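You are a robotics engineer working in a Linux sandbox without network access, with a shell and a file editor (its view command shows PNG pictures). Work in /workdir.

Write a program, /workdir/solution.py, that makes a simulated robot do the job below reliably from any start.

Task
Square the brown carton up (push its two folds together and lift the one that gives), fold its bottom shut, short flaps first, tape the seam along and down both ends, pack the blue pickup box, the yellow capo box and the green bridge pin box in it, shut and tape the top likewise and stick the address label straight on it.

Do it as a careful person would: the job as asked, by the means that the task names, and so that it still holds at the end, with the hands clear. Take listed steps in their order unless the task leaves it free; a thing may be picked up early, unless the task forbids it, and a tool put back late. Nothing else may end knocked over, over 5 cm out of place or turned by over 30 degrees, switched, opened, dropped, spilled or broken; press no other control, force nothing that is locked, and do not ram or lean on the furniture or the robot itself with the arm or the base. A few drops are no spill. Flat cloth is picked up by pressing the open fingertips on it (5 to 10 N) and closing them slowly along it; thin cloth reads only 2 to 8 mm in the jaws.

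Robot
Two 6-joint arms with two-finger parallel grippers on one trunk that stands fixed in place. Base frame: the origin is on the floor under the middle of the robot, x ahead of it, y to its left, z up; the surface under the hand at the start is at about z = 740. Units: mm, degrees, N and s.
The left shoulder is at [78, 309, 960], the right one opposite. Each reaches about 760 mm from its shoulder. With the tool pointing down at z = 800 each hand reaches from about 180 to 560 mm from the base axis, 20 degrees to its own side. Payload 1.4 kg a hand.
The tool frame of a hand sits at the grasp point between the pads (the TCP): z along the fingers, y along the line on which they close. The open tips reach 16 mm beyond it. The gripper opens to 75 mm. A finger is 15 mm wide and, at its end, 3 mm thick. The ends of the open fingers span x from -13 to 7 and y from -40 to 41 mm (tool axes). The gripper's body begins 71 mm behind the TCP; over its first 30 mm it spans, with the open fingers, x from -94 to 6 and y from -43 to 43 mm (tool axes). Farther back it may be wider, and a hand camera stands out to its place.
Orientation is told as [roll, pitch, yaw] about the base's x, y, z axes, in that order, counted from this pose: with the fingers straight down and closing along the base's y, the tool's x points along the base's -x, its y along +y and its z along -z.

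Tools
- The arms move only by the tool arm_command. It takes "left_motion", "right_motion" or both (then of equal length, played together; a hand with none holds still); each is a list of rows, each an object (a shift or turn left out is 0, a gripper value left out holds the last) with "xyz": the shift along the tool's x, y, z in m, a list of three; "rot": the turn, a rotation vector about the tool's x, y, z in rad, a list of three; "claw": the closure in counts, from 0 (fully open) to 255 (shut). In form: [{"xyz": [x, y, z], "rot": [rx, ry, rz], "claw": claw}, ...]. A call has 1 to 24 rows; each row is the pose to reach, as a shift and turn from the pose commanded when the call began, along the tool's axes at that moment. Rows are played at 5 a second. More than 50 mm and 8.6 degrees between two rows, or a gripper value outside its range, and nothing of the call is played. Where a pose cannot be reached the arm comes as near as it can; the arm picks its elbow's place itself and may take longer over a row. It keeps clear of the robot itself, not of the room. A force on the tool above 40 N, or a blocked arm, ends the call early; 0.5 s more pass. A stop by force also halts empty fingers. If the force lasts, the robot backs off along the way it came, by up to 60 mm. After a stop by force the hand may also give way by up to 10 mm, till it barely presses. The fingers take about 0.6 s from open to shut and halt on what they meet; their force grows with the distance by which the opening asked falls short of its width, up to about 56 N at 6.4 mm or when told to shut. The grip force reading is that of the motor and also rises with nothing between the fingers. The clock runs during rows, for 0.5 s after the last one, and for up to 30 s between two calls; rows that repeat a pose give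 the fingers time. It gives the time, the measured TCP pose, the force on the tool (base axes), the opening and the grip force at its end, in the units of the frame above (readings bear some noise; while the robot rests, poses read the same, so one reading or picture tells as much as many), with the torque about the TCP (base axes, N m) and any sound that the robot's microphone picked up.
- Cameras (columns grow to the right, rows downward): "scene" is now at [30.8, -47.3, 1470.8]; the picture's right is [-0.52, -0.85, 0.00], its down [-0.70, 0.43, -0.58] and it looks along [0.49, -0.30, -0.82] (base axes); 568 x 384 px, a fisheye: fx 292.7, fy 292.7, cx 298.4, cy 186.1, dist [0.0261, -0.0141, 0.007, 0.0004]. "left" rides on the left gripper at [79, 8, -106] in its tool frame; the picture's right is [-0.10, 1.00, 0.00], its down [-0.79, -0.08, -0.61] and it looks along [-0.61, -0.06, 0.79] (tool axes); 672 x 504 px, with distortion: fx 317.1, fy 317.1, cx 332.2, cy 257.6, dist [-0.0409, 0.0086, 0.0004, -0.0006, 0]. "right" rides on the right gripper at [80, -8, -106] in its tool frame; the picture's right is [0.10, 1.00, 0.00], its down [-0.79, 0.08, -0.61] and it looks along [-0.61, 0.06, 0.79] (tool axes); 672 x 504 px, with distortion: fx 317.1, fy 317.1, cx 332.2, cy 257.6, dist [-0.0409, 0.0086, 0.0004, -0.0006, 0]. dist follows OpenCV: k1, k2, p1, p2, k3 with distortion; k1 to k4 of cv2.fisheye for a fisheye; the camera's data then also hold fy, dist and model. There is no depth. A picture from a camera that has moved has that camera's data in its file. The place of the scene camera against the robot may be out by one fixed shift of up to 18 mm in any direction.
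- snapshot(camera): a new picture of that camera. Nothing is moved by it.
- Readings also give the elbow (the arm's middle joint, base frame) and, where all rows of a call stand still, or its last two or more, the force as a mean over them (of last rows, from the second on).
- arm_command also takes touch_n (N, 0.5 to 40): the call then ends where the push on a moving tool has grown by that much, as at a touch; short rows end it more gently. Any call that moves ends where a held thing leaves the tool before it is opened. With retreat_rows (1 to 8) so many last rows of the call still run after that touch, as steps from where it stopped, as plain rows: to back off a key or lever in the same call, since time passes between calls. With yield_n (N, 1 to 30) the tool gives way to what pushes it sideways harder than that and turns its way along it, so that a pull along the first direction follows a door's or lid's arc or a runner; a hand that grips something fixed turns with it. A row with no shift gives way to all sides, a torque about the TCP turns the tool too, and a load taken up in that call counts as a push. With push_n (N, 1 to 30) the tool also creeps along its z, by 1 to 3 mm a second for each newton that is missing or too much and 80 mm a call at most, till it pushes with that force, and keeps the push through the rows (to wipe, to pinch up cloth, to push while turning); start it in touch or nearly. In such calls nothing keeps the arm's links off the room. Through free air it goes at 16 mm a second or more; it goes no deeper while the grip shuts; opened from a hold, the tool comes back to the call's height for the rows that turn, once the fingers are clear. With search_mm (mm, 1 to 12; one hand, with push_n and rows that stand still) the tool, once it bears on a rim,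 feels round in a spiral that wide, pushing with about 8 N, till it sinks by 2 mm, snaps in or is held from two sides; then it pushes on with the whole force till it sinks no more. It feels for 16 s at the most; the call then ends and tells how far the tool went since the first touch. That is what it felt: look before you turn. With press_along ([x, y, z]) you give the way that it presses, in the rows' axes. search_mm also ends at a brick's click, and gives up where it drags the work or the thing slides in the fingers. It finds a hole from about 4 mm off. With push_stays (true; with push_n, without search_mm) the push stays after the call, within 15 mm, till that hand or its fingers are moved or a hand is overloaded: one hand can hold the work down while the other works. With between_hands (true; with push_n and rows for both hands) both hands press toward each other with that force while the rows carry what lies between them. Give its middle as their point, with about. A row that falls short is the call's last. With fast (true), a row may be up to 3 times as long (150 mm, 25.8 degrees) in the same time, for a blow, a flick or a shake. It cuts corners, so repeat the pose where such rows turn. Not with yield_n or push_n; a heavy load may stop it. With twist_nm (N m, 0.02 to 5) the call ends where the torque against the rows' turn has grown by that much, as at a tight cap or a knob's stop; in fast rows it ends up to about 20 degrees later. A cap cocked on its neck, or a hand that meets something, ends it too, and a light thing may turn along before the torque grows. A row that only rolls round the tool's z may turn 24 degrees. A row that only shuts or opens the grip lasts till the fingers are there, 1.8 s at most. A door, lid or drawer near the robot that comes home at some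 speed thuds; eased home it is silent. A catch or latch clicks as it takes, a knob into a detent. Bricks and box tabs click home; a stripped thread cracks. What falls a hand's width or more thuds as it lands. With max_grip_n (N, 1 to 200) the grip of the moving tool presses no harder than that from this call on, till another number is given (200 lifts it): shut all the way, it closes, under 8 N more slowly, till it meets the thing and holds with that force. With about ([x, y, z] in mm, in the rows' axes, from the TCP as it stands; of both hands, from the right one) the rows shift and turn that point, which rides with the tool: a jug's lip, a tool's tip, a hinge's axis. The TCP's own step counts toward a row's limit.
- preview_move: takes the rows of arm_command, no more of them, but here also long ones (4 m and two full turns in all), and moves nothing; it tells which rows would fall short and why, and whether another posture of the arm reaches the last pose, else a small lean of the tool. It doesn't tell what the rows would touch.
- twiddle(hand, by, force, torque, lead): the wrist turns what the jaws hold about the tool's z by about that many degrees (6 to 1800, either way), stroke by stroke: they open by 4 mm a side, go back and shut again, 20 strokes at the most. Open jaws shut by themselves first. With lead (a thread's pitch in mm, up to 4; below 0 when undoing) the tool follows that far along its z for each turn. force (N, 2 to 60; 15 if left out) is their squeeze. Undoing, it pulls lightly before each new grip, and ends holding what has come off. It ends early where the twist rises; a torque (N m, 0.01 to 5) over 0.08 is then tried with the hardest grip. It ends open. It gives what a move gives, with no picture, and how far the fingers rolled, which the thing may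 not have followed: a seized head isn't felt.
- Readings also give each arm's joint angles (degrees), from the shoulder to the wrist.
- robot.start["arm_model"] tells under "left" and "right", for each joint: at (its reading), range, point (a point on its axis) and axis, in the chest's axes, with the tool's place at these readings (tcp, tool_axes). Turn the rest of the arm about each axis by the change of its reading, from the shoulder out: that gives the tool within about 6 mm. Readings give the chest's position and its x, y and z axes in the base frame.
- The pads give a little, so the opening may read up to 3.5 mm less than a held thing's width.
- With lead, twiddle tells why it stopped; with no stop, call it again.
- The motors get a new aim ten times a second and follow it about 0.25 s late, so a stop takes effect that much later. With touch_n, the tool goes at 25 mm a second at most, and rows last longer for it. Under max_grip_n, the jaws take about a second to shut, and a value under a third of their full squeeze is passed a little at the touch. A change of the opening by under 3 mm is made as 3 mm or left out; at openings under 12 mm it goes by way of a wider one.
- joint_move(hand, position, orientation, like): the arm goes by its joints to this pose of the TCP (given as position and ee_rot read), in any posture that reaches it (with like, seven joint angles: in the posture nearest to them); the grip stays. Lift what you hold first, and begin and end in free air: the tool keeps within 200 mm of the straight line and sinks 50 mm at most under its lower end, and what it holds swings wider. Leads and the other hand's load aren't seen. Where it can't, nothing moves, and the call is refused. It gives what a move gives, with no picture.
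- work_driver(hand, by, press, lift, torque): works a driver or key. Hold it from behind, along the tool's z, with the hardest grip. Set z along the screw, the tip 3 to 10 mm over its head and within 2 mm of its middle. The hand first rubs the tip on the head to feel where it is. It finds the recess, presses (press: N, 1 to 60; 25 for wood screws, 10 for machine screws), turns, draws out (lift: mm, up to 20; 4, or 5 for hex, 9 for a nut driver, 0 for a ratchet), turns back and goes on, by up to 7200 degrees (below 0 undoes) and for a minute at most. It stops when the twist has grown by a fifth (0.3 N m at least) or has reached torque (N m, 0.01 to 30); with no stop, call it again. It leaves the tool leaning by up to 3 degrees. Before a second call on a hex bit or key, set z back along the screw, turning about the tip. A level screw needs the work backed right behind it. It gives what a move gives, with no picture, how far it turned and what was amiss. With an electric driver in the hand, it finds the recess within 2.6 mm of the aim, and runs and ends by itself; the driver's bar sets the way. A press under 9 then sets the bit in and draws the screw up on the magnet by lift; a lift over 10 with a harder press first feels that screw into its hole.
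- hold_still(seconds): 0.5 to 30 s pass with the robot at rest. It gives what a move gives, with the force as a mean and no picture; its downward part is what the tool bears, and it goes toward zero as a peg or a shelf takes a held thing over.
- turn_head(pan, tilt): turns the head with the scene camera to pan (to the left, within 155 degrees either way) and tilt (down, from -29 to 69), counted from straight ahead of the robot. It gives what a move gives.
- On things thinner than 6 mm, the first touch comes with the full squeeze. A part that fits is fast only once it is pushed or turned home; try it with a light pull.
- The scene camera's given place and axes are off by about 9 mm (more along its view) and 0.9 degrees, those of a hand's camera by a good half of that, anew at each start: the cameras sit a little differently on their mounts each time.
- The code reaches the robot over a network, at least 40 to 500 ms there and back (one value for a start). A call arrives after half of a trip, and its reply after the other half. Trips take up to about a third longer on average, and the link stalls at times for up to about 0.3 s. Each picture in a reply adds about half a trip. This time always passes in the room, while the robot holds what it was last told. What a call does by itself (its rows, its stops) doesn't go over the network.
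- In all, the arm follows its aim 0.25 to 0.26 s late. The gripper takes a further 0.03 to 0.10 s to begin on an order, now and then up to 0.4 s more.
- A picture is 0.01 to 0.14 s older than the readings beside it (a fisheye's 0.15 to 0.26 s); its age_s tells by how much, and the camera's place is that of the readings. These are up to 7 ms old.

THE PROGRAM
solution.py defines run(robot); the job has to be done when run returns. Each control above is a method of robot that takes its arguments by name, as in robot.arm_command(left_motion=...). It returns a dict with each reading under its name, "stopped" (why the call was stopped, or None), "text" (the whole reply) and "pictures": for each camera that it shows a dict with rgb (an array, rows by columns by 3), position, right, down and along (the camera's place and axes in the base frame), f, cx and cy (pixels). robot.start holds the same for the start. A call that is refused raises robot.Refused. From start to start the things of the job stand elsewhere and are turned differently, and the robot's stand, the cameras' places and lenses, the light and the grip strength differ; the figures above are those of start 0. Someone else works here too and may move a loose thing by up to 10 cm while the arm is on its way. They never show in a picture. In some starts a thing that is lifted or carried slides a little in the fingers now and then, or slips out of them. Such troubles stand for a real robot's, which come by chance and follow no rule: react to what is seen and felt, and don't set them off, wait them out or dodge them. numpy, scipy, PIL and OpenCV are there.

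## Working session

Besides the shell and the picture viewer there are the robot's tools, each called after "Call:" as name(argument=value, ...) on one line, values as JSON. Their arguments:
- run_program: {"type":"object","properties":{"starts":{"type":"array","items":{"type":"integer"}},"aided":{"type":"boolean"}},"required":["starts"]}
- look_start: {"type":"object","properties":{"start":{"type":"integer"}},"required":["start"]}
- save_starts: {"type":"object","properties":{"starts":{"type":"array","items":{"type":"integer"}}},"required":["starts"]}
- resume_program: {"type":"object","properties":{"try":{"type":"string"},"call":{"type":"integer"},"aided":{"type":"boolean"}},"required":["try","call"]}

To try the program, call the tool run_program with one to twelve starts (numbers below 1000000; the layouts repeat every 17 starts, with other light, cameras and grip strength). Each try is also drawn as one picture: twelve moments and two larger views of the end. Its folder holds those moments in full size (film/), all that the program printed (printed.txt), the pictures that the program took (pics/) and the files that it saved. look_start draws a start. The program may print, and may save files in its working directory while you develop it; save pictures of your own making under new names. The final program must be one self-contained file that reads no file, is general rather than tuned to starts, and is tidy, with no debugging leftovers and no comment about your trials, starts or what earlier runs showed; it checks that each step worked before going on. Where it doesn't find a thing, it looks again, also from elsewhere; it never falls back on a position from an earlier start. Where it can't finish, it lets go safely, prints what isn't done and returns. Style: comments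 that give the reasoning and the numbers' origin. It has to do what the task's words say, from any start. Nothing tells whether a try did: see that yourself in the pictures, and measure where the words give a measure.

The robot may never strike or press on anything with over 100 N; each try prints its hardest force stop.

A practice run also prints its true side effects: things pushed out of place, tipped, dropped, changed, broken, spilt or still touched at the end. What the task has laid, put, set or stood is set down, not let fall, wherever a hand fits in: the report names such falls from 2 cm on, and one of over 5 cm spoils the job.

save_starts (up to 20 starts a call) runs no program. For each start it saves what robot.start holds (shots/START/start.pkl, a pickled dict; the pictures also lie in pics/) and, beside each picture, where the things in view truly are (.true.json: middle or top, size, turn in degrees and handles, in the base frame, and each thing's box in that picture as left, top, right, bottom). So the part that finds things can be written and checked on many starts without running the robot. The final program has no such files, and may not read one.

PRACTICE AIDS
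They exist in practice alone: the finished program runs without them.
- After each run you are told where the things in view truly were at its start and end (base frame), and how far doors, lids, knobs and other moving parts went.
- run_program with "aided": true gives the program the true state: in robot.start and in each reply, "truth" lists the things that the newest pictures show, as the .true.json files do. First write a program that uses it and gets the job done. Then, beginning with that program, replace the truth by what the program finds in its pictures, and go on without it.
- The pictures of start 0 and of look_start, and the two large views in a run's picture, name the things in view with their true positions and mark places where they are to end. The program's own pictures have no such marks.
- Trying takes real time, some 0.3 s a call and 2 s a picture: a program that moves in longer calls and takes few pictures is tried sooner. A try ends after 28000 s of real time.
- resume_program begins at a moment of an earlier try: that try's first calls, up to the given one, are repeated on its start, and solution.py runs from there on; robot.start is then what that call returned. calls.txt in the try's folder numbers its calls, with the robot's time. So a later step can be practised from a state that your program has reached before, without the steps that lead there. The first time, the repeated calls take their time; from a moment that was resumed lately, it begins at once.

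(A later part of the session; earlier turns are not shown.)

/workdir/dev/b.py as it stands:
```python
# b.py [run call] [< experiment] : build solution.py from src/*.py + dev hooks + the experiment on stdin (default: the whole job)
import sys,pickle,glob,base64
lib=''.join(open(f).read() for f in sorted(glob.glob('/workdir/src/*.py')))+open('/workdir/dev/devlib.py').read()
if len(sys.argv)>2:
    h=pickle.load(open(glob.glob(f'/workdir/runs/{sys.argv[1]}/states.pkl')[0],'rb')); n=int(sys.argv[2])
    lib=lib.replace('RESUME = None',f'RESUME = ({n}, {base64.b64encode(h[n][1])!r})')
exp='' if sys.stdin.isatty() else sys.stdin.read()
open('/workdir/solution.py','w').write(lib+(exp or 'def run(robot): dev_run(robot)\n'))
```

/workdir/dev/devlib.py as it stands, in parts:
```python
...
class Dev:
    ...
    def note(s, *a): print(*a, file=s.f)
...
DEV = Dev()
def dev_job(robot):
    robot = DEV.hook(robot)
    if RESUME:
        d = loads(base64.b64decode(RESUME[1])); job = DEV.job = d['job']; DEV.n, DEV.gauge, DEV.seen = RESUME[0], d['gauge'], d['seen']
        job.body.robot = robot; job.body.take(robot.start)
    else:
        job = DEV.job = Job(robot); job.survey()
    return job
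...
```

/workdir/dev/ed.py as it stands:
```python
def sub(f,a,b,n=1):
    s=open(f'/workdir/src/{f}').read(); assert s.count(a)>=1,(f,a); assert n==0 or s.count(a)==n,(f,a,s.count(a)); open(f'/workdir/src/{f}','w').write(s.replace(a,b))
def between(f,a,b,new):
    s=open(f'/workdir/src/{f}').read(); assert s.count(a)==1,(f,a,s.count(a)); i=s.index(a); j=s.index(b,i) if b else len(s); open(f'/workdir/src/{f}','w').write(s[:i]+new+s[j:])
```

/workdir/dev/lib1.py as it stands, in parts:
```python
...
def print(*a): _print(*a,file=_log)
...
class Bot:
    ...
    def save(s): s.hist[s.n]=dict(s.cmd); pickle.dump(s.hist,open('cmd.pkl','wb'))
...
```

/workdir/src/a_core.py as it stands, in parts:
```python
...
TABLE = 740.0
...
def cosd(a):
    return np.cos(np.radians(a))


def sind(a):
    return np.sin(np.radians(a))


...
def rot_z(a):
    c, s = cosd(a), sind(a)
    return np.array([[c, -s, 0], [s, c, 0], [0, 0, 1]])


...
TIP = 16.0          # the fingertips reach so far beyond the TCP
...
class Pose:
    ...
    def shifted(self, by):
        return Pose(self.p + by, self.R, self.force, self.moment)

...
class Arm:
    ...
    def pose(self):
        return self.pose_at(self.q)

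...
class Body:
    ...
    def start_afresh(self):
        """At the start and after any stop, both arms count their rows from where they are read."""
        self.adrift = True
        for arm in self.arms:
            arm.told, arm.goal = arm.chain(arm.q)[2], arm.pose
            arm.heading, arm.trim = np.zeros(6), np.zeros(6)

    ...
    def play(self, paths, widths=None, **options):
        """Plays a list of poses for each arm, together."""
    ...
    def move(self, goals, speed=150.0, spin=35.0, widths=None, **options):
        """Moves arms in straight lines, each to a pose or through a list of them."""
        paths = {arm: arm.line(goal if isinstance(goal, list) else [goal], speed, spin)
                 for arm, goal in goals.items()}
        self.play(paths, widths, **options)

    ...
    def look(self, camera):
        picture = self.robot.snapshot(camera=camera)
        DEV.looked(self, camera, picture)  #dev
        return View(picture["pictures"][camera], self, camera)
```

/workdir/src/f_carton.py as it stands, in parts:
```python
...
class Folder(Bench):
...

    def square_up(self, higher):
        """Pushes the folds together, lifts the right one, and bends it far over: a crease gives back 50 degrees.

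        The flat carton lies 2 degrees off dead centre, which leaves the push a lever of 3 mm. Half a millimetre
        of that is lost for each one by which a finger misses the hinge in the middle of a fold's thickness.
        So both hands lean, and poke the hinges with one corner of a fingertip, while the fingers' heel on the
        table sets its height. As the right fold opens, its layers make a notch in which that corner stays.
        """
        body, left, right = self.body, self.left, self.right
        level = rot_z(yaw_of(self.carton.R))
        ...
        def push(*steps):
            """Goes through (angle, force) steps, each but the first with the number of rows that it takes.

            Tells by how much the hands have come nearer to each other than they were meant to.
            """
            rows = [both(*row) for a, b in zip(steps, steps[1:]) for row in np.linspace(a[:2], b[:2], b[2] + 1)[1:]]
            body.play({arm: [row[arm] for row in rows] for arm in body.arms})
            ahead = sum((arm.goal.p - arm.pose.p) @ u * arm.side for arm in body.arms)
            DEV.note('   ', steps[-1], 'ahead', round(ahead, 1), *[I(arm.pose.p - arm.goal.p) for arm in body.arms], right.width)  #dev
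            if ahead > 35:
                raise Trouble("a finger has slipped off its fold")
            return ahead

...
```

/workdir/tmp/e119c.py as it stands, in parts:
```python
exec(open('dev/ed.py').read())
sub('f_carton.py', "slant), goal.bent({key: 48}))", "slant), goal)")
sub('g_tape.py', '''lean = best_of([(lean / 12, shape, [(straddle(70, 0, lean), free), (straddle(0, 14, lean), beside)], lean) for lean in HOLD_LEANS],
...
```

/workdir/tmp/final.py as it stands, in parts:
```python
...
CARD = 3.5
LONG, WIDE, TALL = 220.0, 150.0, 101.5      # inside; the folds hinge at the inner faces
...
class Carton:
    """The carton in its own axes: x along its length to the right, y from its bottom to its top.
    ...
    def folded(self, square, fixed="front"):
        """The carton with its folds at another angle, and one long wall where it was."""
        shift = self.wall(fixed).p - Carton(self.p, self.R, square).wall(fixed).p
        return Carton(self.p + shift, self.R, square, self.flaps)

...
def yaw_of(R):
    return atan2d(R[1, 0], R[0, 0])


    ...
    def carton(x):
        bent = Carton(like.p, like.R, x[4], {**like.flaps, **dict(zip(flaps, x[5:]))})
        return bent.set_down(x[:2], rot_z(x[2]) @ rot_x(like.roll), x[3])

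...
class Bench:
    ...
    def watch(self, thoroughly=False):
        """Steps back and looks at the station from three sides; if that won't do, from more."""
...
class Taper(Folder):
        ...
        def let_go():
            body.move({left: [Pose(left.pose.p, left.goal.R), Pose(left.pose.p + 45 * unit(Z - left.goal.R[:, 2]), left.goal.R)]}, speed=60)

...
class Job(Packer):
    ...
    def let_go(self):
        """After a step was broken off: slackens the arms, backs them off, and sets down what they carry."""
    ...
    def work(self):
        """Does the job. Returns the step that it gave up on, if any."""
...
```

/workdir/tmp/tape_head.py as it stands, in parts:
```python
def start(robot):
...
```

```bash
cd /workdir; cp bak/solution_131.py solution.py; grep -n "square the carton" -A32 runs/132_start197/log.txt | cut -c1-200 | head -60; n=$(grep -m1 "square the carton" runs/132_start197/log.txt | awk '{print $2}'); awk -v n=$n '$1>=n && $1<=n+30' runs/132_start197/trace.txt | cut -c1-250; grep -n "def settle" -A22 src/a_core.py; grep -n "def play" -A60 src/a_core.py
```

```text
46:== 66 square the carton up #1 (92 s)
47-choose push the left fold -0.48 [0, 38] station 2/4 room 18 q[25 76 45 25 67 34] gap -6 to 19 [575 -58 819] by [7 -33 -62 0]
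48-choose push the right fold 0.77 [0, 28] 
49-choose push the left fold -0.3 [-25, 38] station 1/4 room 17 q[23 76 44 33 64 47] gap -5 to 4 [536 53 756] by [7 26 -45 0]
50-choose push the right fold 0.77 [-25, 28] 
51-choose push the left fold -1.37 [25, 38] station 2/4 room -2 q[25 88 18 37 67 34] gap -12 to 26 [497 -25 819] by [84 0 -116 20]
52-choose push the right fold 0.77 [25, 28] 
53-choose push the left fold 0.05 [-42, 33] station 0/4 room 1 q[23 82 22 56 64 36] gap 12 to 4 [536 53 756] by [7 13 -10 0]
54-choose push the right fold 0.77 [-42, 28] 
55-choose push the left fold -3.02 [42, 43] station 2/4 room -5 q[23 89 15 36 65 46] gap -22 to 26 [497 -25 819] by [84 0 -116 20]
56-choose push the right fold 0.77 [42, 28] 
57-route right 0.0 26 [13 13] 
58-route left 0.0 13 [ 13. -10.] [117, 119, 125, 135, 147, 160, 167, 142, 112, 81, 47, 13, -9]
59-route right 0.0 14 [13 13] 
60-recheck 0.78 [-2.1  0.9  2.3]
61-   73 close [501 -226 751] y-113 r0 sq3  | err [-2 0 4] [0 0 1] sq1 
62-    landed [-0.5 -0.3 -4.8] [-1.   0.6  2.7] 12.6
63-    (2, 9, 2) ahead 5.5 [-3 -1 -2] [-1 4 4] 12.3
64-    (11, 11, 1) ahead 4.6 [-3 -2 1] [3 1 0] 12.0
65-    (22, 14, 4) ahead 4.4 [-5 -2 -1] [5 -2 3] 11.8
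66-    (36, 10, 2) ahead 3.4 [-4 -1 -1] [6 -2 0] 12.2
67-    (88, 3, 2) ahead 3.4 [-8 -1 -12] [5 -3 2] 12.6
68-    (133, 5, 3) ahead -10.1 [-7 1 -3] [1 -13 12] 12.5
69-    (92, 0, 10) ahead 3.8 [2 -1 5] [2 3 1] 12.8
70-route left 0.0 13 [13 13] 
71-route right 0.0 16 [13 13] 
72-carton 0.85 [ 491.4 -254.6  817.4] 0
73-box blue pickup box [100.  52.  36.] [407.5  76.7 117.9   0. ] 0.86
74-box yellow capo box [95. 48. 28.] [537.9  54.6 124.8  -0. ] 0.81
75-box green bridge pin box [70. 42. 26.] [639.8  43.3  70.7  -1.1] 0.85
76-gun [ 539.7 -552.    29.6   -0.1   -0.    -0. ] 0.92
77-label [727.4  29.4 -95.2   0.9] 0.98
78-   103 watch [491 -255 817] y-113 r0 sq86 BB-5 | err [1 2 -1] [0 0 0] sq-0 
67 r tip [90 -560 934] err [23 10 9] 14d want [0 0 0] F [0 0 1] read [0 0 -1] w50 lag5 |
68 r tip [90 -560 934] err [0 -1 0] 0d want [0 0 0] F [0 0 0] read [0 2 -1] w50 lag4 |
69 l tip [546 -33 768] err [-5 3 -18] 2d want [0 0 0] F [0 0 1] read [2 0 -1] w0 lag16 |
70 r tip [393 -397 769] err [-5 3 -3] 1d want [0 0 0] F [0 -1 2] read [-1 0 1] w13 lag3 |
74 l tip [544 -32 768] err [4 -2 1] 1d want [0 0 0] F [-1 1 0] read [1 0 0] w0 lag4 | r tip [391 -396 769] err [-2 1 -2] 1d want [0 0 0] F [0 0 0] read [0 0 0] w13 lag5 |
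75 l tip [544 -32 768] err [4 -2 8] 1d want [0 0 0] F [-1 0 0] read [-4 2 1] w0 lag5 | r tip [391 -396 769] err [-2 1 -2] 1d want [0 0 0] F [0 0 0] read [1 -1 -1] w13 lag5 |
76 l tip [544 -32 768] err [-3 0 -7] 1d want [0 0 0] F [0 1 0] read [-1 0 0] w0 lag3 | r tip [391 -396 769] err [0 0 -2] 0d want [0 0 0] F [0 0 0] read [0 0 -1] w13 lag7 |
77 l tip [544 -32 768] err [4 -2 8] 1d want [0 0 0] F [1 -1 -1] read [3 -1 0] w0 lag3 | r tip [391 -396 769] err [1 0 1] 0d want [0 0 0] F [0 0 0] read [2 -1 0] w13 lag6 |
78 l tip [544 -32 768] err [-4 1 0] 1d want [0 0 0] F [0 0 0] read [-1 1 0] w0 lag9 |
79 l tip [544 -32 768] err [-1 0 -2] 1d want [0 0 0] F [1 -1 0] read [3 -1 0] w0 lag2 |
80 l tip [544 -32 747] err [-2 1 0] 1d want [0 0 0] F [0 0 0] read [-2 1 -1] w0 lag6 | r tip [391 -396 748] err [3 -1 3] 1d want [0 0 0] F [0 0 0] read [0 0 0] w13 lag6 |
81 l tip [544 -32 747] err [-2 1 0] 1d want [0 0 0] F [0 0 0] read [-1 1 0] w0 lag6 | r tip [391 -396 748] err [3 -1 3] 1d want [0 0 0] F [0 0 0] read [0 0 1] w13 lag6 |
82 l tip [544 -32 747] err [4 -4 1] 1d want [0 0 0] F [0 0 0] read [4 -2 -1] w0 lag3 | r tip [391 -396 748] err [-1 0 0] 0d want [0 0 0] F [0 0 0] read [0 0 2] w13 lag6 |
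83 l tip [544 -32 747] err [-1 2 2] 0d want [0 0 0] F [-1 0 0] read [-1 0 0] w0 lag3 |
84 l tip [544 -32 747] err [-3 1 1] 0d want [0 0 0] F [0 0 0] read [-1 1 0] w0 lag6 |
85 l tip [544 -32 747] err [0 1 0] 0d want [0 0 0] F [1 -1 -1] read [2 -1 0] w0 lag4 |
86 l tip [544 -32 741] err [-1 0 -3] 1d want [0 0 -5] F [2 -1 -6] read [-2 0 6] w0 lag36 | r tip [391 -396 742] err [-1 1 5] 0d want [0 0 -2] F [1 1 -4] read [-1 -1 8] w13 lag14 |
87 r tip [395 -387 748] err [0 -2 1] 0d want [0 0 0] F [1 1 -3] read [0 -3 0] w13 lag5 |
88 l tip [542 -36 743] err [-4 -1 -2] 1d want [-3 -8 -7] F [-3 -9 -8] read [1 8 8] w0 lag56 | r tip [397 -383 744] err [-1 4 4] 1d want [3 8 -3] F [4 8 -5] read [-3 -9 5] w12 lag31 |
89 l tip [542 -36 743] err [-3 -2 1] 1d want [-4 -10 -7] F [-3 -10 -8] read [4 10 7] w0 lag66 | r tip [398 -379 768] err [3 1 0] 1d want [4 10 -1] F [4 10 -3] read [-3 -10 -1] w12 lag46 |
90 l tip [542 -36 743] err [-5 -2 -1] 1d want [-5 -13 -7] F [-4 -13 -8] read [4 14 6] w0 lag79 | r tip [403 -369 796] err [5 -2 3] 1d want [5 13 -2] F [5 13 -4] read [-6 -13 3] w12 lag53 |
91 l tip [542 -36 743] err [-4 -1 -1] 2d want [-4 -9 -7] F [-1 -11 -8] read [6 9 9] w0 lag60 | r tip [408 -356 829] err [7 -2 0] 2d want [4 9 -4] F [3 9 -4] read [-4 -9 3] w12 lag37 |
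92 l tip [543 -33 768] err [-8 -1 -13] 2d want [-1 -3 0] F [1 -3 1] read [2 1 -2] w0 lag27 | r tip [450 -256 893] err [6 -3 2] 2d want [1 2 -4] F [0 3 -4] read [-2 -2 2] w13 lag15 |
93 l tip [543 -33 768] err [-8 -1 -12] 2d want [-1 -3 0] F [1 -3 1] read [2 2 -3] w0 lag27 |
94 l tip [543 -33 768] err [-5 -2 -2] 1d want [-1 -3 0] F [-1 -2 0] read [-1 2 -2] w0 lag30 |
95 l tip [511 -112 767] err [-4 -3 7] 1d want [-2 -5 0] F [0 -4 0] read [0 3 -3] w0 lag19 | r tip [459 -234 853] err [0 -19 15] 2d want [1 2 -6] F [1 4 -10] read [-4 -3 9] w12 lag28 |
96 l tip [511 -112 767] err [-8 1 -3] 2d want [-2 -5 0] F [-1 -5 1] read [0 5 -5] w0 lag31 | r tip [459 -234 853] err [1 -14 12] 3d want [1 2 -6] F [1 5 -11] read [-2 -5 11] w12 lag34 |
358:    def settle(self, *arms, within=1.2):
359-        """Takes out what the joints still lack of their goals; for tools that touch nothing."""
360-        for attempt in range(5):
361-            off = [arm for arm in arms if max(np.array(arm.pose.apart(arm.goal)) * [1, 2]) > within]
362-            if not off:
363-                break
364-            for arm in off if attempt else ():      # the first time, they may only be late
365-                error = arm.joints_for(arm.goal) - arm.q
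366-                worth = abs(error) > 0.08
367-                # A joint that overshot has to cross its whole friction band first.
368-                arm.trim += worth * error * np.where(error * arm.heading > 0, 1.0, 0.4)
369-                arm.heading = np.where(worth, np.sign(error), arm.heading)
370-            self.play({arm: [arm.goal] * 2 for arm in off})
371-
372-    def grip(self, widths, **options):
373-        self.play({arm: [arm.goal] * 4 for arm in widths}, widths, **options)
374-
375-    def look(self, camera):
376-        picture = self.robot.snapshot(camera=camera)
377-        DEV.looked(self, camera, picture)  #dev
378-        return View(picture["pictures"][camera], self, camera)
306:    def play(self, paths, widths=None, **options):
307-        """Plays a list of poses for each arm, together."""
308-        for arm, path in paths.items():
309-            if min(arm.room(pose) for pose in path) < -2:
310-                DEV.note('dry', 'unreachable', [(i, len(path), p.p, arm.joints_for(p).round()) for i, p in enumerate(path) if arm.room(p) < -2][::3])  #dev
311-                raise Unreachable(f"the {arm.name} arm cannot reach")
312-        aims = [{arm: arm.command_for(path[min(i, len(path) - 1)]) for arm, path in paths.items()}
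313-                for i in range(max(map(len, paths.values())))]
314-        while aims:
315-            aims = self.send(aims, widths or {}, options)
316-
317-    def send(self, aims, widths, options):
318-        """Makes one call toward the aims, which are poses to command, and returns those that are left."""
319-        rows = [{arm: arm.told for arm in aims[0]}]
320-        while aims and len(rows) <= 24:
321-            mm, degrees = np.max([rows[-1][arm].apart(aim) for arm, aim in aims[0].items()], 0)
322-            parts = int(max(mm / 48, degrees / 8.3)) + 1        # a row may be 50 mm and 8.6 degrees
323-            rows.append({arm: rows[-1][arm].toward(aim, 1 / parts) for arm, aim in aims[0].items()})
324-            aims = aims[parts == 1:]
325-        motions = {arm.name + "_motion": [{"xyz": (start.R.T @ (row[arm].p - start.p) / 1000).tolist(),
326-                                           "rot": np.radians(turn_of(start.R.T @ row[arm].R)).tolist(),
327-                                           **({"claw": claw(widths[arm])} if arm in widths else {})} for row in rows[1:]]
328-                   for arm, start in rows[0].items()}
329-        self.take(self.robot.arm_command(**motions, **options))
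330-        stopped = self.reply["stopped"]
331-        short = {hand: (int(row), float(mm), float(degrees)) for hand, row, mm, degrees in re.findall(
332-            r"(\w+) hand out of reach.*?\(row (\d+):.*?short by ([\d.]+) mm and ([\d.]+)", self.reply["text"])}
333-        last = min((row for row, *_ in short.values()), default=len(rows) - 1)     # a row that falls short ends the call
334-        for arm, pose in rows[last].items():
335-            before, (_, *lacking) = rows[last - 1][arm], short.get(arm.name, (0, 0, 0))
336-            arm.told = pose.toward(before, min(1, max(lacking / np.maximum(pose.apart(before), 1))))
337-        DEV.moved(self, rows[0])  #dev
338-        if stopped and "left the tool" in stopped and all(arm.load is None for arm in rows[0]):
339-            # A flap has slid from between the fingers, which does no harm.
340-            wanted, self.adrift = {arm: arm.told for arm in self.arms}, True
341-            for arm in self.arms:
342-                arm.told = arm.chain(arm.q)[2]
343-            return [wanted] + [{**wanted, **aim} for aim in aims]
344-        if stopped or short:
345-            told = [arm.told for arm in self.arms]
346-            self.start_afresh()
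347-            if not stopped:
348-                self.left.told, self.right.told = told
349-            raise Trouble(stopped or "an arm fell short")
350-        return aims
351-
352-    def move(self, goals, speed=150.0, spin=35.0, widths=None, **options):
353-        """Moves arms in straight lines, each to a pose or through a list of them."""
354-        paths = {arm: arm.line(goal if isinstance(goal, list) else [goal], speed, spin)
355-                 for arm, goal in goals.items()}
356-        self.play(paths, widths, **options)
357-
358-    def settle(self, *arms, within=1.2):
359-        """Takes out what the joints still lack of their goals; for tools that touch nothing."""
360-        for attempt in range(5):
361-            off = [arm for arm in arms if max(np.array(arm.pose.apart(arm.goal)) * [1, 2]) > within]
362-            if not off:
363-                break
364-            for arm in off if attempt else ():      # the first time, they may only be late
365-                error = arm.joints_for(arm.goal) - arm.q
366-                worth = abs(error) > 0.08
```

```bash
cd /workdir; python3 - <<'E'
for r,a,b in (('131_start197',73,101),('132_start197',73,101)):
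    L=[l.split() for l in open(f'runs/{r}/calls.txt')]
    print(r,' '.join(f"{L[i][0]}:{float(L[i][1])-float(L[i-1][1]):.1f}{L[i][3][0] if L[i][3][0]!='a' else ''}" for i in range(a,b)))
E
grep -h -A14 "square the carton up #1" runs/1[12]*/log.txt | grep -h "(88, 3, 2)" | head -0
for f in runs/11[4-9]_*/log.txt runs/120_*/log.txt; do echo $(basename $(dirname $f)) $(grep -m1 "(88, 3, 2)" $f | cut -c15-) '|' $(grep -m1 "(133, 5, 3)" $f| cut -c16-); done | head -70; sed -n '/def watch/,/def /p' src/e_bench.py; sed -n '/def find_carton/,/^    def [a-z]*(/p' src/e_bench.py | head -60
```

```text
131_start197 74:1.3 75:1.1 76:1.1 77:1.1 78:1.1 79:1.2 80:1.5 81:1.1 82:1.1 83:1.1 84:1.1 85:2.3 86:2.1 87:2.6 88:3.7 89:2.1 90:4.7 91:2.6 92:0.9 93:0.9 94:1.7 95:1.7 96:1.7 97:3.3 98:4.2 99:0.9j 100:1.0j 101:0.1s
132_start197 74:1.5 75:1.1 76:1.1 77:1.1 78:1.3 79:1.1 80:1.5 81:1.1 82:1.1 83:1.1 84:1.1 85:1.2 86:1.3 87:2.3 88:2.1 89:2.5 90:3.5 91:2.2 92:4.7 93:1.1 94:1.1 95:5.5 96:1.7 97:3.6 98:1.5 99:3.6 100:4.1 101:0.2s
114_start84 |
115_start84 |
116_start84 |
117_start113 ahead 1.4 [-2 0 -5] [1 2 -1] 12.8 | ahead -11.7 [-3 4 -12] [-4 -7 7] 12.4
117_start117 ahead -0.9 [-6 2 -9] [3 1 0] 12.5 | ahead -10.5 [-5 -1 -5] [1 -11 10] 12.5
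117_start118 ahead -1.5 [-3 1 -8] [0 0 0] 12.8 | ahead -8.8 [-2 -1 -4] [0 -9 9] 12.5
117_start120 ahead 1.5 [-5 3 -10] [1 4 -2] 12.5 | ahead -16.5 [-4 6 -15] [-2 -10 5] 12.5
117_start123 ahead 5.7 [1 -4 -3] [1 2 -3] 12.6 | ahead -9.6 [-7 -1 -7] [-3 -10 6] 12.4
117_start125 ahead 0.1 [-7 -1 -10] [2 -1 0] 12.5 | ahead -11.7 [-5 -3 1] [0 -14 14] 12.5
117_start126 ahead 0.2 [-6 1 -17] [3 2 -1] 12.5 | ahead -8.5 [-5 -4 -2] [0 -12 8] 12.5
117_start129 ahead 3.4 [-9 1 -17] [4 -1 0] 12.5 | ahead -8.7 [-8 4 -6] [-1 -8 10] 12.5
118_start136 ahead -1.8 [-2 2 -5] [2 1 0] 12.6 | ahead -11.3 [-3 4 -13] [1 -6 8] 12.6
118_start137 ahead 0.8 [-5 3 -7] [-1 3 -1] 12.6 | ahead -14.4 [-7 5 -16] [-4 -10 5] 12.5
118_start140 ahead 8.3 [-2 -4 -5] [4 5 -2] 12.7 | ahead -12.0 [0 1 1] [-1 -11 9] 12.3
118_start142 ahead 3.9 [-7 0 -11] [3 3 0] 12.6 | ahead -11.2 [-5 -4 1] [0 -15 13] 12.4
118_start143 ahead 0.4 [-8 2 -16] [4 2 -2] 12.7 | ahead -7.6 [-7 -3 -5] [-1 -10 7] 12.5
118_start144 ahead 0.8 [0 3 -8] [-2 3 -2] 13.3 | ahead -10.4 [-3 3 -7] [-3 -8 6] 13.0
118_start145 ahead -0.4 [-2 2 -6] [4 1 0] 12.8 | ahead -12.3 [-2 5 -11] [-1 -8 7] 12.4
118_start146 ahead 1.0 [-8 2 -13] [5 -2 1] 12.6 | ahead -6.6 [-15 0 -10] [-2 -12 11] 12.4
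119_start151 ahead 4.8 [-6 -2 -9] [-1 3 -2] 9.6 | ahead -9.0 [0 2 -1] [-3 -7 9] 9.2
119_start152 ahead 0.4 [-1 1 -8] [0 1 0] 12.6 | ahead -9.2 [-2 2 -4] [1 -7 9] 12.3
119_start154 ahead 1.4 [-7 2 -11] [-3 4 -2] 14.7 | ahead -14.9 [-3 5 -14] [-6 -10 4] 14.4
119_start157 ahead 2.3 [-1 -1 -4] [4 2 -3] 12.7 | ahead -8.7 [-10 1 -10] [2 -7 8] 12.4
119_start160 ahead 1.2 [-6 1 -15] [3 2 -2] 12.8 | ahead -7.3 [-5 -5 1] [-1 -12 9] 12.4
119_start161 ahead 3.2 [-1 0 -5] [-1 3 -1] 13.4 | ahead -9.3 [-4 3 -12] [-2 -6 5] 13.3
119_start162 ahead 0.5 [-1 1 -4] [2 1 -1] 12.6 | ahead -10.7 [-6 5 -14] [-1 -6 6] 12.3
119_start163 ahead 0.4 [-8 4 -20] [4 -1 1] 12.7 | ahead -10.9 [-7 -2 7] [-4 -15 17] 12.4
120_start165 ahead -4.5 [-3 2 -5] [4 -2 -1] 12.6 | ahead -11.8 [-2 1 -5] [3 -11 11] 12.3
120_start170 ahead 2.2 [1 -1 -2] [3 2 1] 12.6 | ahead -11.7 [-3 3 -14] [2 -7 7] 12.4
120_start172 ahead 1.6 [-5 0 -6] [3 2 0] 12.6 | ahead -10.8 [-1 1 -3] [1 -9 12] 12.2
120_start173 ahead 1.7 [-1 -2 -1] [5 1 -2] 12.7 | ahead -14.0 [-2 3 -10] [1 -10 9] 12.5
120_start174 ahead -0.2 [-1 -1 -3] [3 -1 -2] 12.6 | ahead -9.4 [-7 1 -7] [2 -8 9] 12.4
120_start175 ahead 1.3 [-2 -2 -2] [3 0 -2] 12.7 | ahead -13.2 [-6 -1 -9] [5 -13 7] 12.3
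120_start176 ahead -2.4 [-5 1 -10] [3 -1 -1] 12.5 | ahead -12.5 [-6 -2 -3] [1 -15 12] 12.5
120_start179 ahead -0.6 [0 1 -7] [0 0 -1] 12.7 | ahead -11.9 [-4 3 -9] [-3 -8 6] 12.5
    def watch(self, thoroughly=False):
        """Steps back and looks at the station from three sides; if that won't do, from more."""
        self.travel({arm: lookout(arm) for arm in self.out_first()}, exact=False)
        self.body.pin_down()
        views = self.glance(*self.body.arms)
        if thoroughly or "carton" in self.update(views) or not (self.gun and self.label and len({*self.boxes, *self.packed}) == len(BOXES)):
            for looks in SEARCH:
                for name, eye, target in looks:
                    arm = getattr(self, name)
                    views += self.look_from(arm, [np.add(eye, [back, 0, 0]) for back in (0, -50, -100)], target)
                    self.travel({arm: lookout(arm)}, exact=False)
                missing = self.update(views)
                if not missing:
                    break
            if "carton" in missing or not self.gun:
                raise Trouble(f"the {' and the '.join(missing)} can't be seen")
        DEV.watched(self, 'watch')  #dev
        return views

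    def recheck_carton(self, views, strict=True):
```

```bash
cd /workdir; export OMP_NUM_THREADS=1 OPENBLAS_NUM_THREADS=1
python3 - <<'E'
exec(open('dev/ed.py').read())
sub('f_carton.py','''            body.play({arm: [row[arm] for row in rows] for arm in body.arms})
            ahead =''','''            try:
                body.play({arm: [row[arm] for row in rows] for arm in body.arms})
            except Trouble:
                self.let_fold_down(u)
                raise
            ahead =''',1)
sub('f_carton.py','''    def square_up(self, higher):
''','''    def let_fold_down(self, u):
        """Leads the right fold of a half-squared carton back along its arc. Freed first, the left one would spring onto the boxes."""
        left, right = self.left.pose, self.right.pose
        apart = (right.p + TIP * right.R[:, 2] - left.p - TIP * left.R[:, 2]) @ u
        angle = np.degrees(np.arccos(np.clip((apart - LONG) / WIDE, -1, 1)))
        if angle > 45:      # let go at a right angle, it comes to rest at 38 degrees
            arc = [WIDE * ((cosd(a) - cosd(angle)) * u + (sind(a) - sind(angle)) * Z) for a in np.linspace(angle, 36, 8)]
            self.body.move({self.left: left, self.right: [right.shifted(by) for by in (*arc, arc[-1] + 15 * u + 50 * Z)]}, speed=50)

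    def square_up(self, higher):
''',1)
E
grep -n "def start_afresh" -A22 src/a_core.py; grep -n "def line" -A14 src/a_core.py; grep -n "^TIP\|^LONG\|WIDE.*=" src/*.py | head -5
python3 dev/b.py 132_start197 66 <<'E'
def run(robot):
    DEV.stop_at = lambda job, name: name.startswith('turn') or DEV.n > 260
    try:
        job = dev_job(robot); DEV.note(robot.start['text'][:1500]); body = job.body
        body.start_afresh()
        DEV.note([(a.name, a.pose.p + TIP * a.pose.R[:, 2], a.q) for a in body.arms])
        level = rot_z(yaw_of(job.carton.R)); u = level[:, 0]
        job.expected = Carton(np.r_[job.carton.p[:2], TABLE + CARD] + 85 * u, level, 92).folded(85)
        job.tries['square the carton up'] = 1
        body.look('scene'); body.look('left')
        job.let_fold_down(u)
        body.look('scene')
        job.let_go(); job.watch(thoroughly=True)
        print(job.work())
    except SystemExit: DEV.note('END stop')
    except Exception: DEV.note('END crash', traceback.format_exc()); print('crash')
E
```

```text
289:    def start_afresh(self):
290-        """At the start and after any stop, both arms count their rows from where they are read."""
291-        self.adrift = True
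292-        for arm in self.arms:
293-            arm.told, arm.goal = arm.chain(arm.q)[2], arm.pose
294-            arm.heading, arm.trim = np.zeros(6), np.zeros(6)
295-
296-    def pin_down(self):
297-        """Makes the commanded poses certain again by giving them outright; for hands in free air."""
298-        for arm in self.arms if self.adrift else ():
299-            position, angles = self.reply[arm.name + "_position"], self.reply[arm.name + "_ee_rot"]
300-            self.take(self.robot.joint_move(hand=arm.name, position=list(position), orientation=list(angles),
301-                                            like=list(self.reply[arm.name + "_joint angles"])))
302-            DEV.note('pinned', arm.name, arm.told.p - position, arm.chain(arm.q)[2].p - position)  #dev
303-            arm.told, arm.goal = Pose(position, rpy(*angles)), arm.pose
304-        self.adrift = False
305-
306-    def play(self, paths, widths=None, **options):
307-        """Plays a list of poses for each arm, together."""
308-        for arm, path in paths.items():
309-            if min(arm.room(pose) for pose in path) < -2:
310-                DEV.note('dry', 'unreachable', [(i, len(path), p.p, arm.joints_for(p).round()) for i, p in enumerate(path) if arm.room(p) < -2][::3])  #dev
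311-                raise Unreachable(f"the {arm.name} arm cannot reach")
239:    def line(self, poses, speed, spin=35.0):
240-        """Rows from the present goal straight through the poses, at so many mm and degrees a second."""
241-        rows, last = [], self.goal
242-        for pose in poses:
243-            mm, degrees = last.apart(pose)
244-            newtons = np.linalg.norm(pose.force - last.force)
245-            n = int(np.ceil(max(5 * mm / speed, 5 * degrees / spin, newtons / 2.5, 1e-6)))
246-            rows += [last.toward(pose, (i + 1) / n) for i in range(n)]
247-            last = pose
248-        return rows
249-
250-    def swing(self, first, last, pace=1.0):
251-        """Rows from one pose to another with all joints turning evenly; at full pace, they are 38 mm and 7 degrees long."""
252-        a, b = self.joints_for(first), self.joints_for(last)
253-        probe = [self.pose_at(a + (b - a) * t) for t in np.linspace(0, 1, 9)]
src/a_core.py:114:TIP = 16.0          # the fingertips reach so far beyond the TCP
src/d_carton.py:6:LONG, WIDE, TALL = 220.0, 150.0, 101.5      # inside; the folds hinge at the inner faces
src/d_carton.py:30:        return self.at(x=WIDE / 2 * cosd(self.square), z=WIDE / 2 * sind(self.square))
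src/d_carton.py:80:        return (abs((point - self.middle) @ self.R) < [LONG / 2, TALL, WIDE / 2]).all() and self.roll == UPRIGHT
src/f_carton.py:368:            spot = flap.at(x=np.sign(flap.R[:, 0] @ near) * (WIDE / 2 - beside), y=end * (62 - FLAP / 2), z=-CARD / 2)
```

Call:
resume_program(try="runs/131_start197", call=91, aided=true)

```text
start 197: the program ran to its end; ended at 309 s after 59 calls; force stops 1, the hardest at 40 N; side effects: none; picture: runs/133_start197/film.png
truly, at the start (base frame, mm): brown carton middle [533.0, -158.0, 742.0], turned -113.0 degrees; blue pickup box middle [406.0, 75.0, 758.0], turned -62.0 degrees; brown carton inside top [492.0, -140.0, 818.0], turned -113.0 degrees; yellow capo box middle [536.0, 53.0, 754.0], turned 124.0 degrees; green bridge pin box middle [639.0, 43.0, 753.0], turned 71.0 degrees; address label middle [728.0, 29.0, 815.0], turned -95.0 degrees; knurled brass nut middle [406.0, 300.0, 756.0], turned -90.0 degrees; brown carton back bottom flap middle [393.0, -261.0, 751.0], turned to 0.0 degrees (shut 90.0, open 0.0); chrome dome knob middle [460.0, 310.0, 749.0], turned -90.0 degrees; knurled brass nut middle [406.0, 250.0, 756.0], turned -90.0 degrees; nut rail middle [406.0, 250.0, 747.0], turned -90.0 degrees; brown carton front bottom flap middle [451.0, -123.0, 742.0], turned to 0.0 degrees (shut 90.0, open 0.0); chrome dome knob middle [460.0, 250.0, 749.0], turned -90.0 degrees; new potentiometer middle [513.0, 317.0, 758.0], turned -90.0 degrees; brown carton left bottom flap middle [469.0, -92.0, 748.0], turned to 0.0 degrees (shut 90.0, open 0.0); knurled brass nut middle [406.0, 200.0, 756.0], turned -90.0 degrees
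truly, at the end (base frame, mm): brown carton middle [511.0, -261.0, 742.0], turned -121.0 degrees; blue pickup box middle [406.0, 75.0, 758.0], turned -62.0 degrees; brown carton inside top [472.0, -238.0, 818.0], turned -121.0 degrees; yellow capo box middle [534.0, 56.0, 754.0], turned 124.0 degrees; green bridge pin box middle [639.0, 43.0, 753.0], turned 71.0 degrees; address label middle [728.0, 29.0, 815.0], turned -95.0 degrees; brown carton back bottom flap middle [430.0, -224.0, 896.0], turned to -1.1 degrees (shut 90.0, open 0.0); brown carton right bottom flap middle [378.0, -318.0, 818.0], turned to -0.0 degrees (shut 90.0, open 0.0); brown carton right wall middle [451.0, -361.0, 818.0], turned to 86.4 degrees (shut 90.0, open 0.0); brown carton back wall middle [506.0, -269.0, 895.0], turned to 93.6 degrees (shut 90.0, open 0.0); brown carton right top flap middle [524.0, -405.0, 818.0], turned to -0.0 degrees (shut 90.0, open 0.0); brown carton back top flap middle [582.0, -315.0, 895.0], turned to 0.0 degrees (shut 90.0, open 0.0); knurled brass nut middle [406.0, 200.0, 756.0], turned -90.0 degrees; knurled brass nut middle [406.0, 250.0, 756.0], turned -90.0 degrees; brown carton front bottom flap middle [434.0, -216.0, 742.0], turned to 0.1 degrees (shut 90.0, open 0.0); nut rail middle [406.0, 250.0, 747.0], turned -90.0 degrees
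truly, parts that move: brown carton back bottom flap turns from 90 (shut) to 0 (open) degrees: 0 at the start, -2.6 to 0 on the way, -1.1 at the end; brown carton front bottom flap turns from 90 (shut) to 0 (open) degrees: 0 at the start, 0 to 0.1 on the way, 0.1 at the end; brown carton left bottom flap turns from 90 (shut) to 0 (open) degrees: 0 at the start, 0 to 5.9 on the way, 1.3 at the end; brown carton left wall turns from 90 (shut) to 0 (open) degrees: 2 at the start, 2 to 135 on the way, 86.4 at the end; brown carton back wall turns from 90 (shut) to 0 (open) degrees: 178 at the start, 45 to 178 on the way, 93.6 at the end; brown carton back top flap turns from 90 (shut) to 0 (open) degrees: 0 at the start, 0 to 0 on the way, 0 at the end; brown carton front top flap turns from 90 (shut) to 0 (open) degrees: 0 at the start, 0 to 0 on the way, 0 at the end; brown carton left top flap turns from 90 (shut) to 0 (open) degrees: 0 at the start, 0 to 0 on the way, 0 at the end
```

```bash
cd /workdir; cut -c1-260 runs/133_start197/log.txt; head -8 runs/133_start197/trace.txt | cut -c1-240; python3 - <<'E'
from PIL import Image
import glob
fs=sorted(glob.glob('runs/133_start197/v0*.jpg'))[:6]; print(fs)
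W=Image.new('RGB',(3*600,2*430))
for i,f in enumerate(fs):
    im=Image.open(f).convert('RGB'); im.thumbnail((600,430)); W.paste(im,((i%3)*600,(i//3)*430))
W.save('tmp/v197.png')
E
```

```text
clock: 197.8
left_position: [534.9, -52.5, 779.4]
left_ee_rot: [-49.0, -1.3, 10.2]
left_contact_force: [-2.5, 2.4, -0.9]
left_wrist_torque: [-0.05, 0.0, -0.01]
left_grip_width: 0.0
left_grip_force: 40.1
left_joint angles: [24.2, 69.9, 0.0, 57.1, 19.2, 52.1, 45.7]
left_elbow: [304.0, 190.0, 1051.0]
right_position: [429.4, -318.5, 905.4]
right_ee_rot: [5.0, -2.1, -33.5]
right_contact_force: [-1.0, -1.8, 0.2]
right_wrist_torque: [0.0, 0.01, 0.0]
right_grip_width: 12.6
right_grip_force: 0.1
right_joint angles: [-7.4, 27.8, 0.0, 86.7, 61.4, 86.4, 26.1]
right_elbow: [202.1, -318.9, 1194.0]
left joints allow a turn about the tool's z of: [170.0, -70.0]
right joints allow a turn about the tool's z of: [90.0, -150.0]
chest position: [0.0, -0.1, 960.1]
chest axes: [[1.0, -0.0001, 0.0], [0.0001, 1.0, 0.0], [0.0, 0.0, 1.0]]
head pan, tilt: [-14.9, 55.0]
stops so far: 1, the hardest at 40 N
stopped in row 9 (left hand): the force on the tool passed its limit at 40 N (the readings are from after the stop); the commanded pose is now the measured one
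[('left', array([534.4, -73.8, 772.9]), array([24.2, 70. , 57. , 19.3, 52.1, 45.7])), ('right', array([ 426.7, -316.1,  890.7]), array([-7.5, 27.8, 86.7, 61.4, 86.4, 26.1]))]
route left 0.0 12 [13 13] 
route right 0.0 16 [13 13] 
pinned left [-0.2 -5.   0.2] [ 0.  -0.3  0.2]
pinned right [-1.9 -0.8  0.3] [0.2 0.1 0.1]
route left 0.0 17 [13 13] 
route left 0.0 17 [13 13] 
route right 0.0 8 [13 13] 
route right 0.0 8 [13 13] 
carton 0.47 [ 502.3 -254.8  748.3] 0
carton 0.16 [ 508.  -245.4  818.2] 0
carton 0.5 [ 580.7 -234.5  745.7] 0
carton 0.46 [ 500.  -256.   747.3] 0
carton 0.15 [ 452.3 -299.9  819.5] 0
carton 0.16 [ 463.7 -249.1  817.6] 0
carton 0.46 [ 500.  -255.9  747.3] 0
carton 0.38 [ 516.5 -228.2  805.8] 0
carton 0.52 [ 580.3 -234.8  745.7] 0
carton 0.52 [ 582.5 -232.5  743.8] 0
carton 0.93 [ 505.8 -249.7  784.3] 0
box blue pickup box [100.  52.  36.] [407.4  75.4 117.8  -0.3] 0.88
box yellow capo box [95. 48. 28.] [536.5  55.3 123.8  -0.3] 0.84
box green bridge pin box [70. 42. 26.] [639.7  41.9  70.2  -0.6] 0.86
gun [ 533.4 -548.    29.     4.2   -0.1   -0. ] 0.88
label [727.   27.7 -95.4   1.6] 0.98
   88 watch [506 -250 784] y-119 r0 sq31  | err [1 -1 3] [0 0 0] sq1 
carton 0.93 [ 507.  -248.8  783.9] 0
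box blue pickup box [100.  52.  36.] [407.5  76.6 117.9   0. ] 0.85
box yellow capo box [95. 48. 28.] [536.5  57.3 124.5   0.2] 0.8
box green bridge pin box [70. 42. 26.] [640.3  43.9  70.7  -0.3] 0.86
gun [ 535.6 -548.7   29.7    0.2   -0.    -0. ] 0.9
label [727.4  29.3 -95.1   1. ] 0.97
   91 watch [507 -249 784] y-119 r0 sq31  | err [2 0 3] [0 0 0] sq1 
dry spot 0.17 [441 -222 865] y-97 r90 sq90 
dry spot 0.41 [477 -180 865] y-50 r90 sq90 
dry gun spot (array([ 0., -0., -0.]), np.float64(0.0)) 0.0
dry spot 0.09 [429 -154 865] y-87 r270 sq90 
== 91 square the carton up #2 (82 s)
choose push the left fold -1.29 [0, 43] station 2/4 room 1 q[27 88 24 29 67 40] gap -11 to 26 [516 -56 819] by [84 0 -116 20]
choose push the right fold 0.86 [0, 38] 
choose push the left fold 0.34 [-25, 43] 
choose push the right fold 0.86 [-25, 38] 
choose push the left fold -4.0 [25, 43] station 2/4 room -6 q[27 90 14 31 67 40] gap -28 to 26 [516 -56 819] by [84 0 -116 20]
choose push the right fold 0.86 [25, 38] 
choose push the left fold 0.31 [-42, 43] 
choose push the right fold 0.86 [-42, 38] 
choose push the left fold -5.15 [42, 43] station 1/4 room -10 q[27 89 10 31 67 40] gap -24 to 8 [696 32 813] by [-82 33 -82 14]
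choose push the right fold 0.86 [42, 38] 
route right 0.0 26 [13 13] 
route left 0.0 14 [13.  9.] 
route right 0.0 13 [13 13] 
recheck 0.92 [-0.2 -0.8 -0. ]
   98 close [507 -250 784] y-119 r0 sq31  | err [2 -1 2] [0 0 0] sq1 
    landed [-5.9  6.2 -8.8] [-1.2 -0.  -1.3] 0.0
    (88, 3, 2) ahead 6.0 [-12 1 -16] [1 1 -3] 0.0
    (133, 5, 3) ahead -26.6 [-2 -1 14] [-13 -25 2] 0.0
    (92, 0, 10) ahead -5.0 [7 0 15] [-2 0 -4] 0.0
route left 0.0 14 [13 13] 
route right 0.0 16 [13 13] 
carton 0.9 [ 508.7 -263.1  817.8] 0
box blue pickup box [100.  52.  36.] [407.7  76.8 117.9  -0.2] 0.85
box yellow capo box [95. 48. 28.] [537.   57.7 124.9  -0.3] 0.86
box green bridge pin box [70. 42. 26.] [640.2  43.5  70.8  -1.2] 0.82
gun [ 536.5 -549.1   29.6   -0.2   -0.    -0. ] 0.92
label [727.9  29.4 -95.3   0.7] 0.98
   125 watch [509 -263 818] y-121 r0 sq86 BB-5 | err [1 2 -1] [0 0 0] sq0 
dry spot 0.17 [441 -222 865] y-97 r90 sq90 
dry spot 0.41 [477 -180 865] y-50 r90 sq90 
dry gun spot (array([ 0., -0.,  0.]), np.float64(0.0)) 0.0
dry spot 0.09 [429 -154 865] y-87 r270 sq90 
== 125 turn the carton from 0 to 270 degrees #1 (112 s)
END stop
69 l tip [534 -74 773] err [4 -1 5] 1d want [0 0 0] F [0 0 0] read [-2 1 0] w0 lag6 | r tip [391 -400 886] err [4 5 -2] 1d want [0 0 0] F [0 -1 1] read [0 0 -1] w13 lag10 |
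71 l tip [539 -75 778] err [13 -6 17] 3d want [0 0 0] F [0 0 -1] read [3 -1 -1] w0 lag13 |
72 r tip [396 -395 884] err [2 5 0] 1d want [0 0 0] F [0 -1 1] read [-3 1 0] w13 lag3 |
73 l tip [539 -75 778] err [13 -6 17] 3d want [0 0 0] F [-1 0 -1] read [2 -1 -1] w20 lag14 |
74 r tip [396 -395 884] err [4 5 0] 1d want [0 0 0] F [-1 -1 1] read [-1 0 0] w25 lag3 |
75 l tip [539 -75 828] err [7 -3 8] 2d want [0 0 0] F [0 0 0] read [0 0 -1] w20 lag5 |
76 l tip [292 116 1073] err [-3 6 1] 3d want [0 0 0] F [0 -9 -7] read [1 -1 0] w20 lag5 |
77 r tip [294 -353 1037] err [0 3 -1] 1d want [0 0 0] F [-1 -1 0] read [1 -1 1] w25 lag2 |
['runs/133_start197/v0067s.jpg', 'runs/133_start197/v0068l.jpg', 'runs/133_start197/v0070s.jpg', 'runs/133_start197/v0080s.jpg', 'runs/133_start197/v0081l.jpg', 'runs/133_start197/v0082r.jpg']
```

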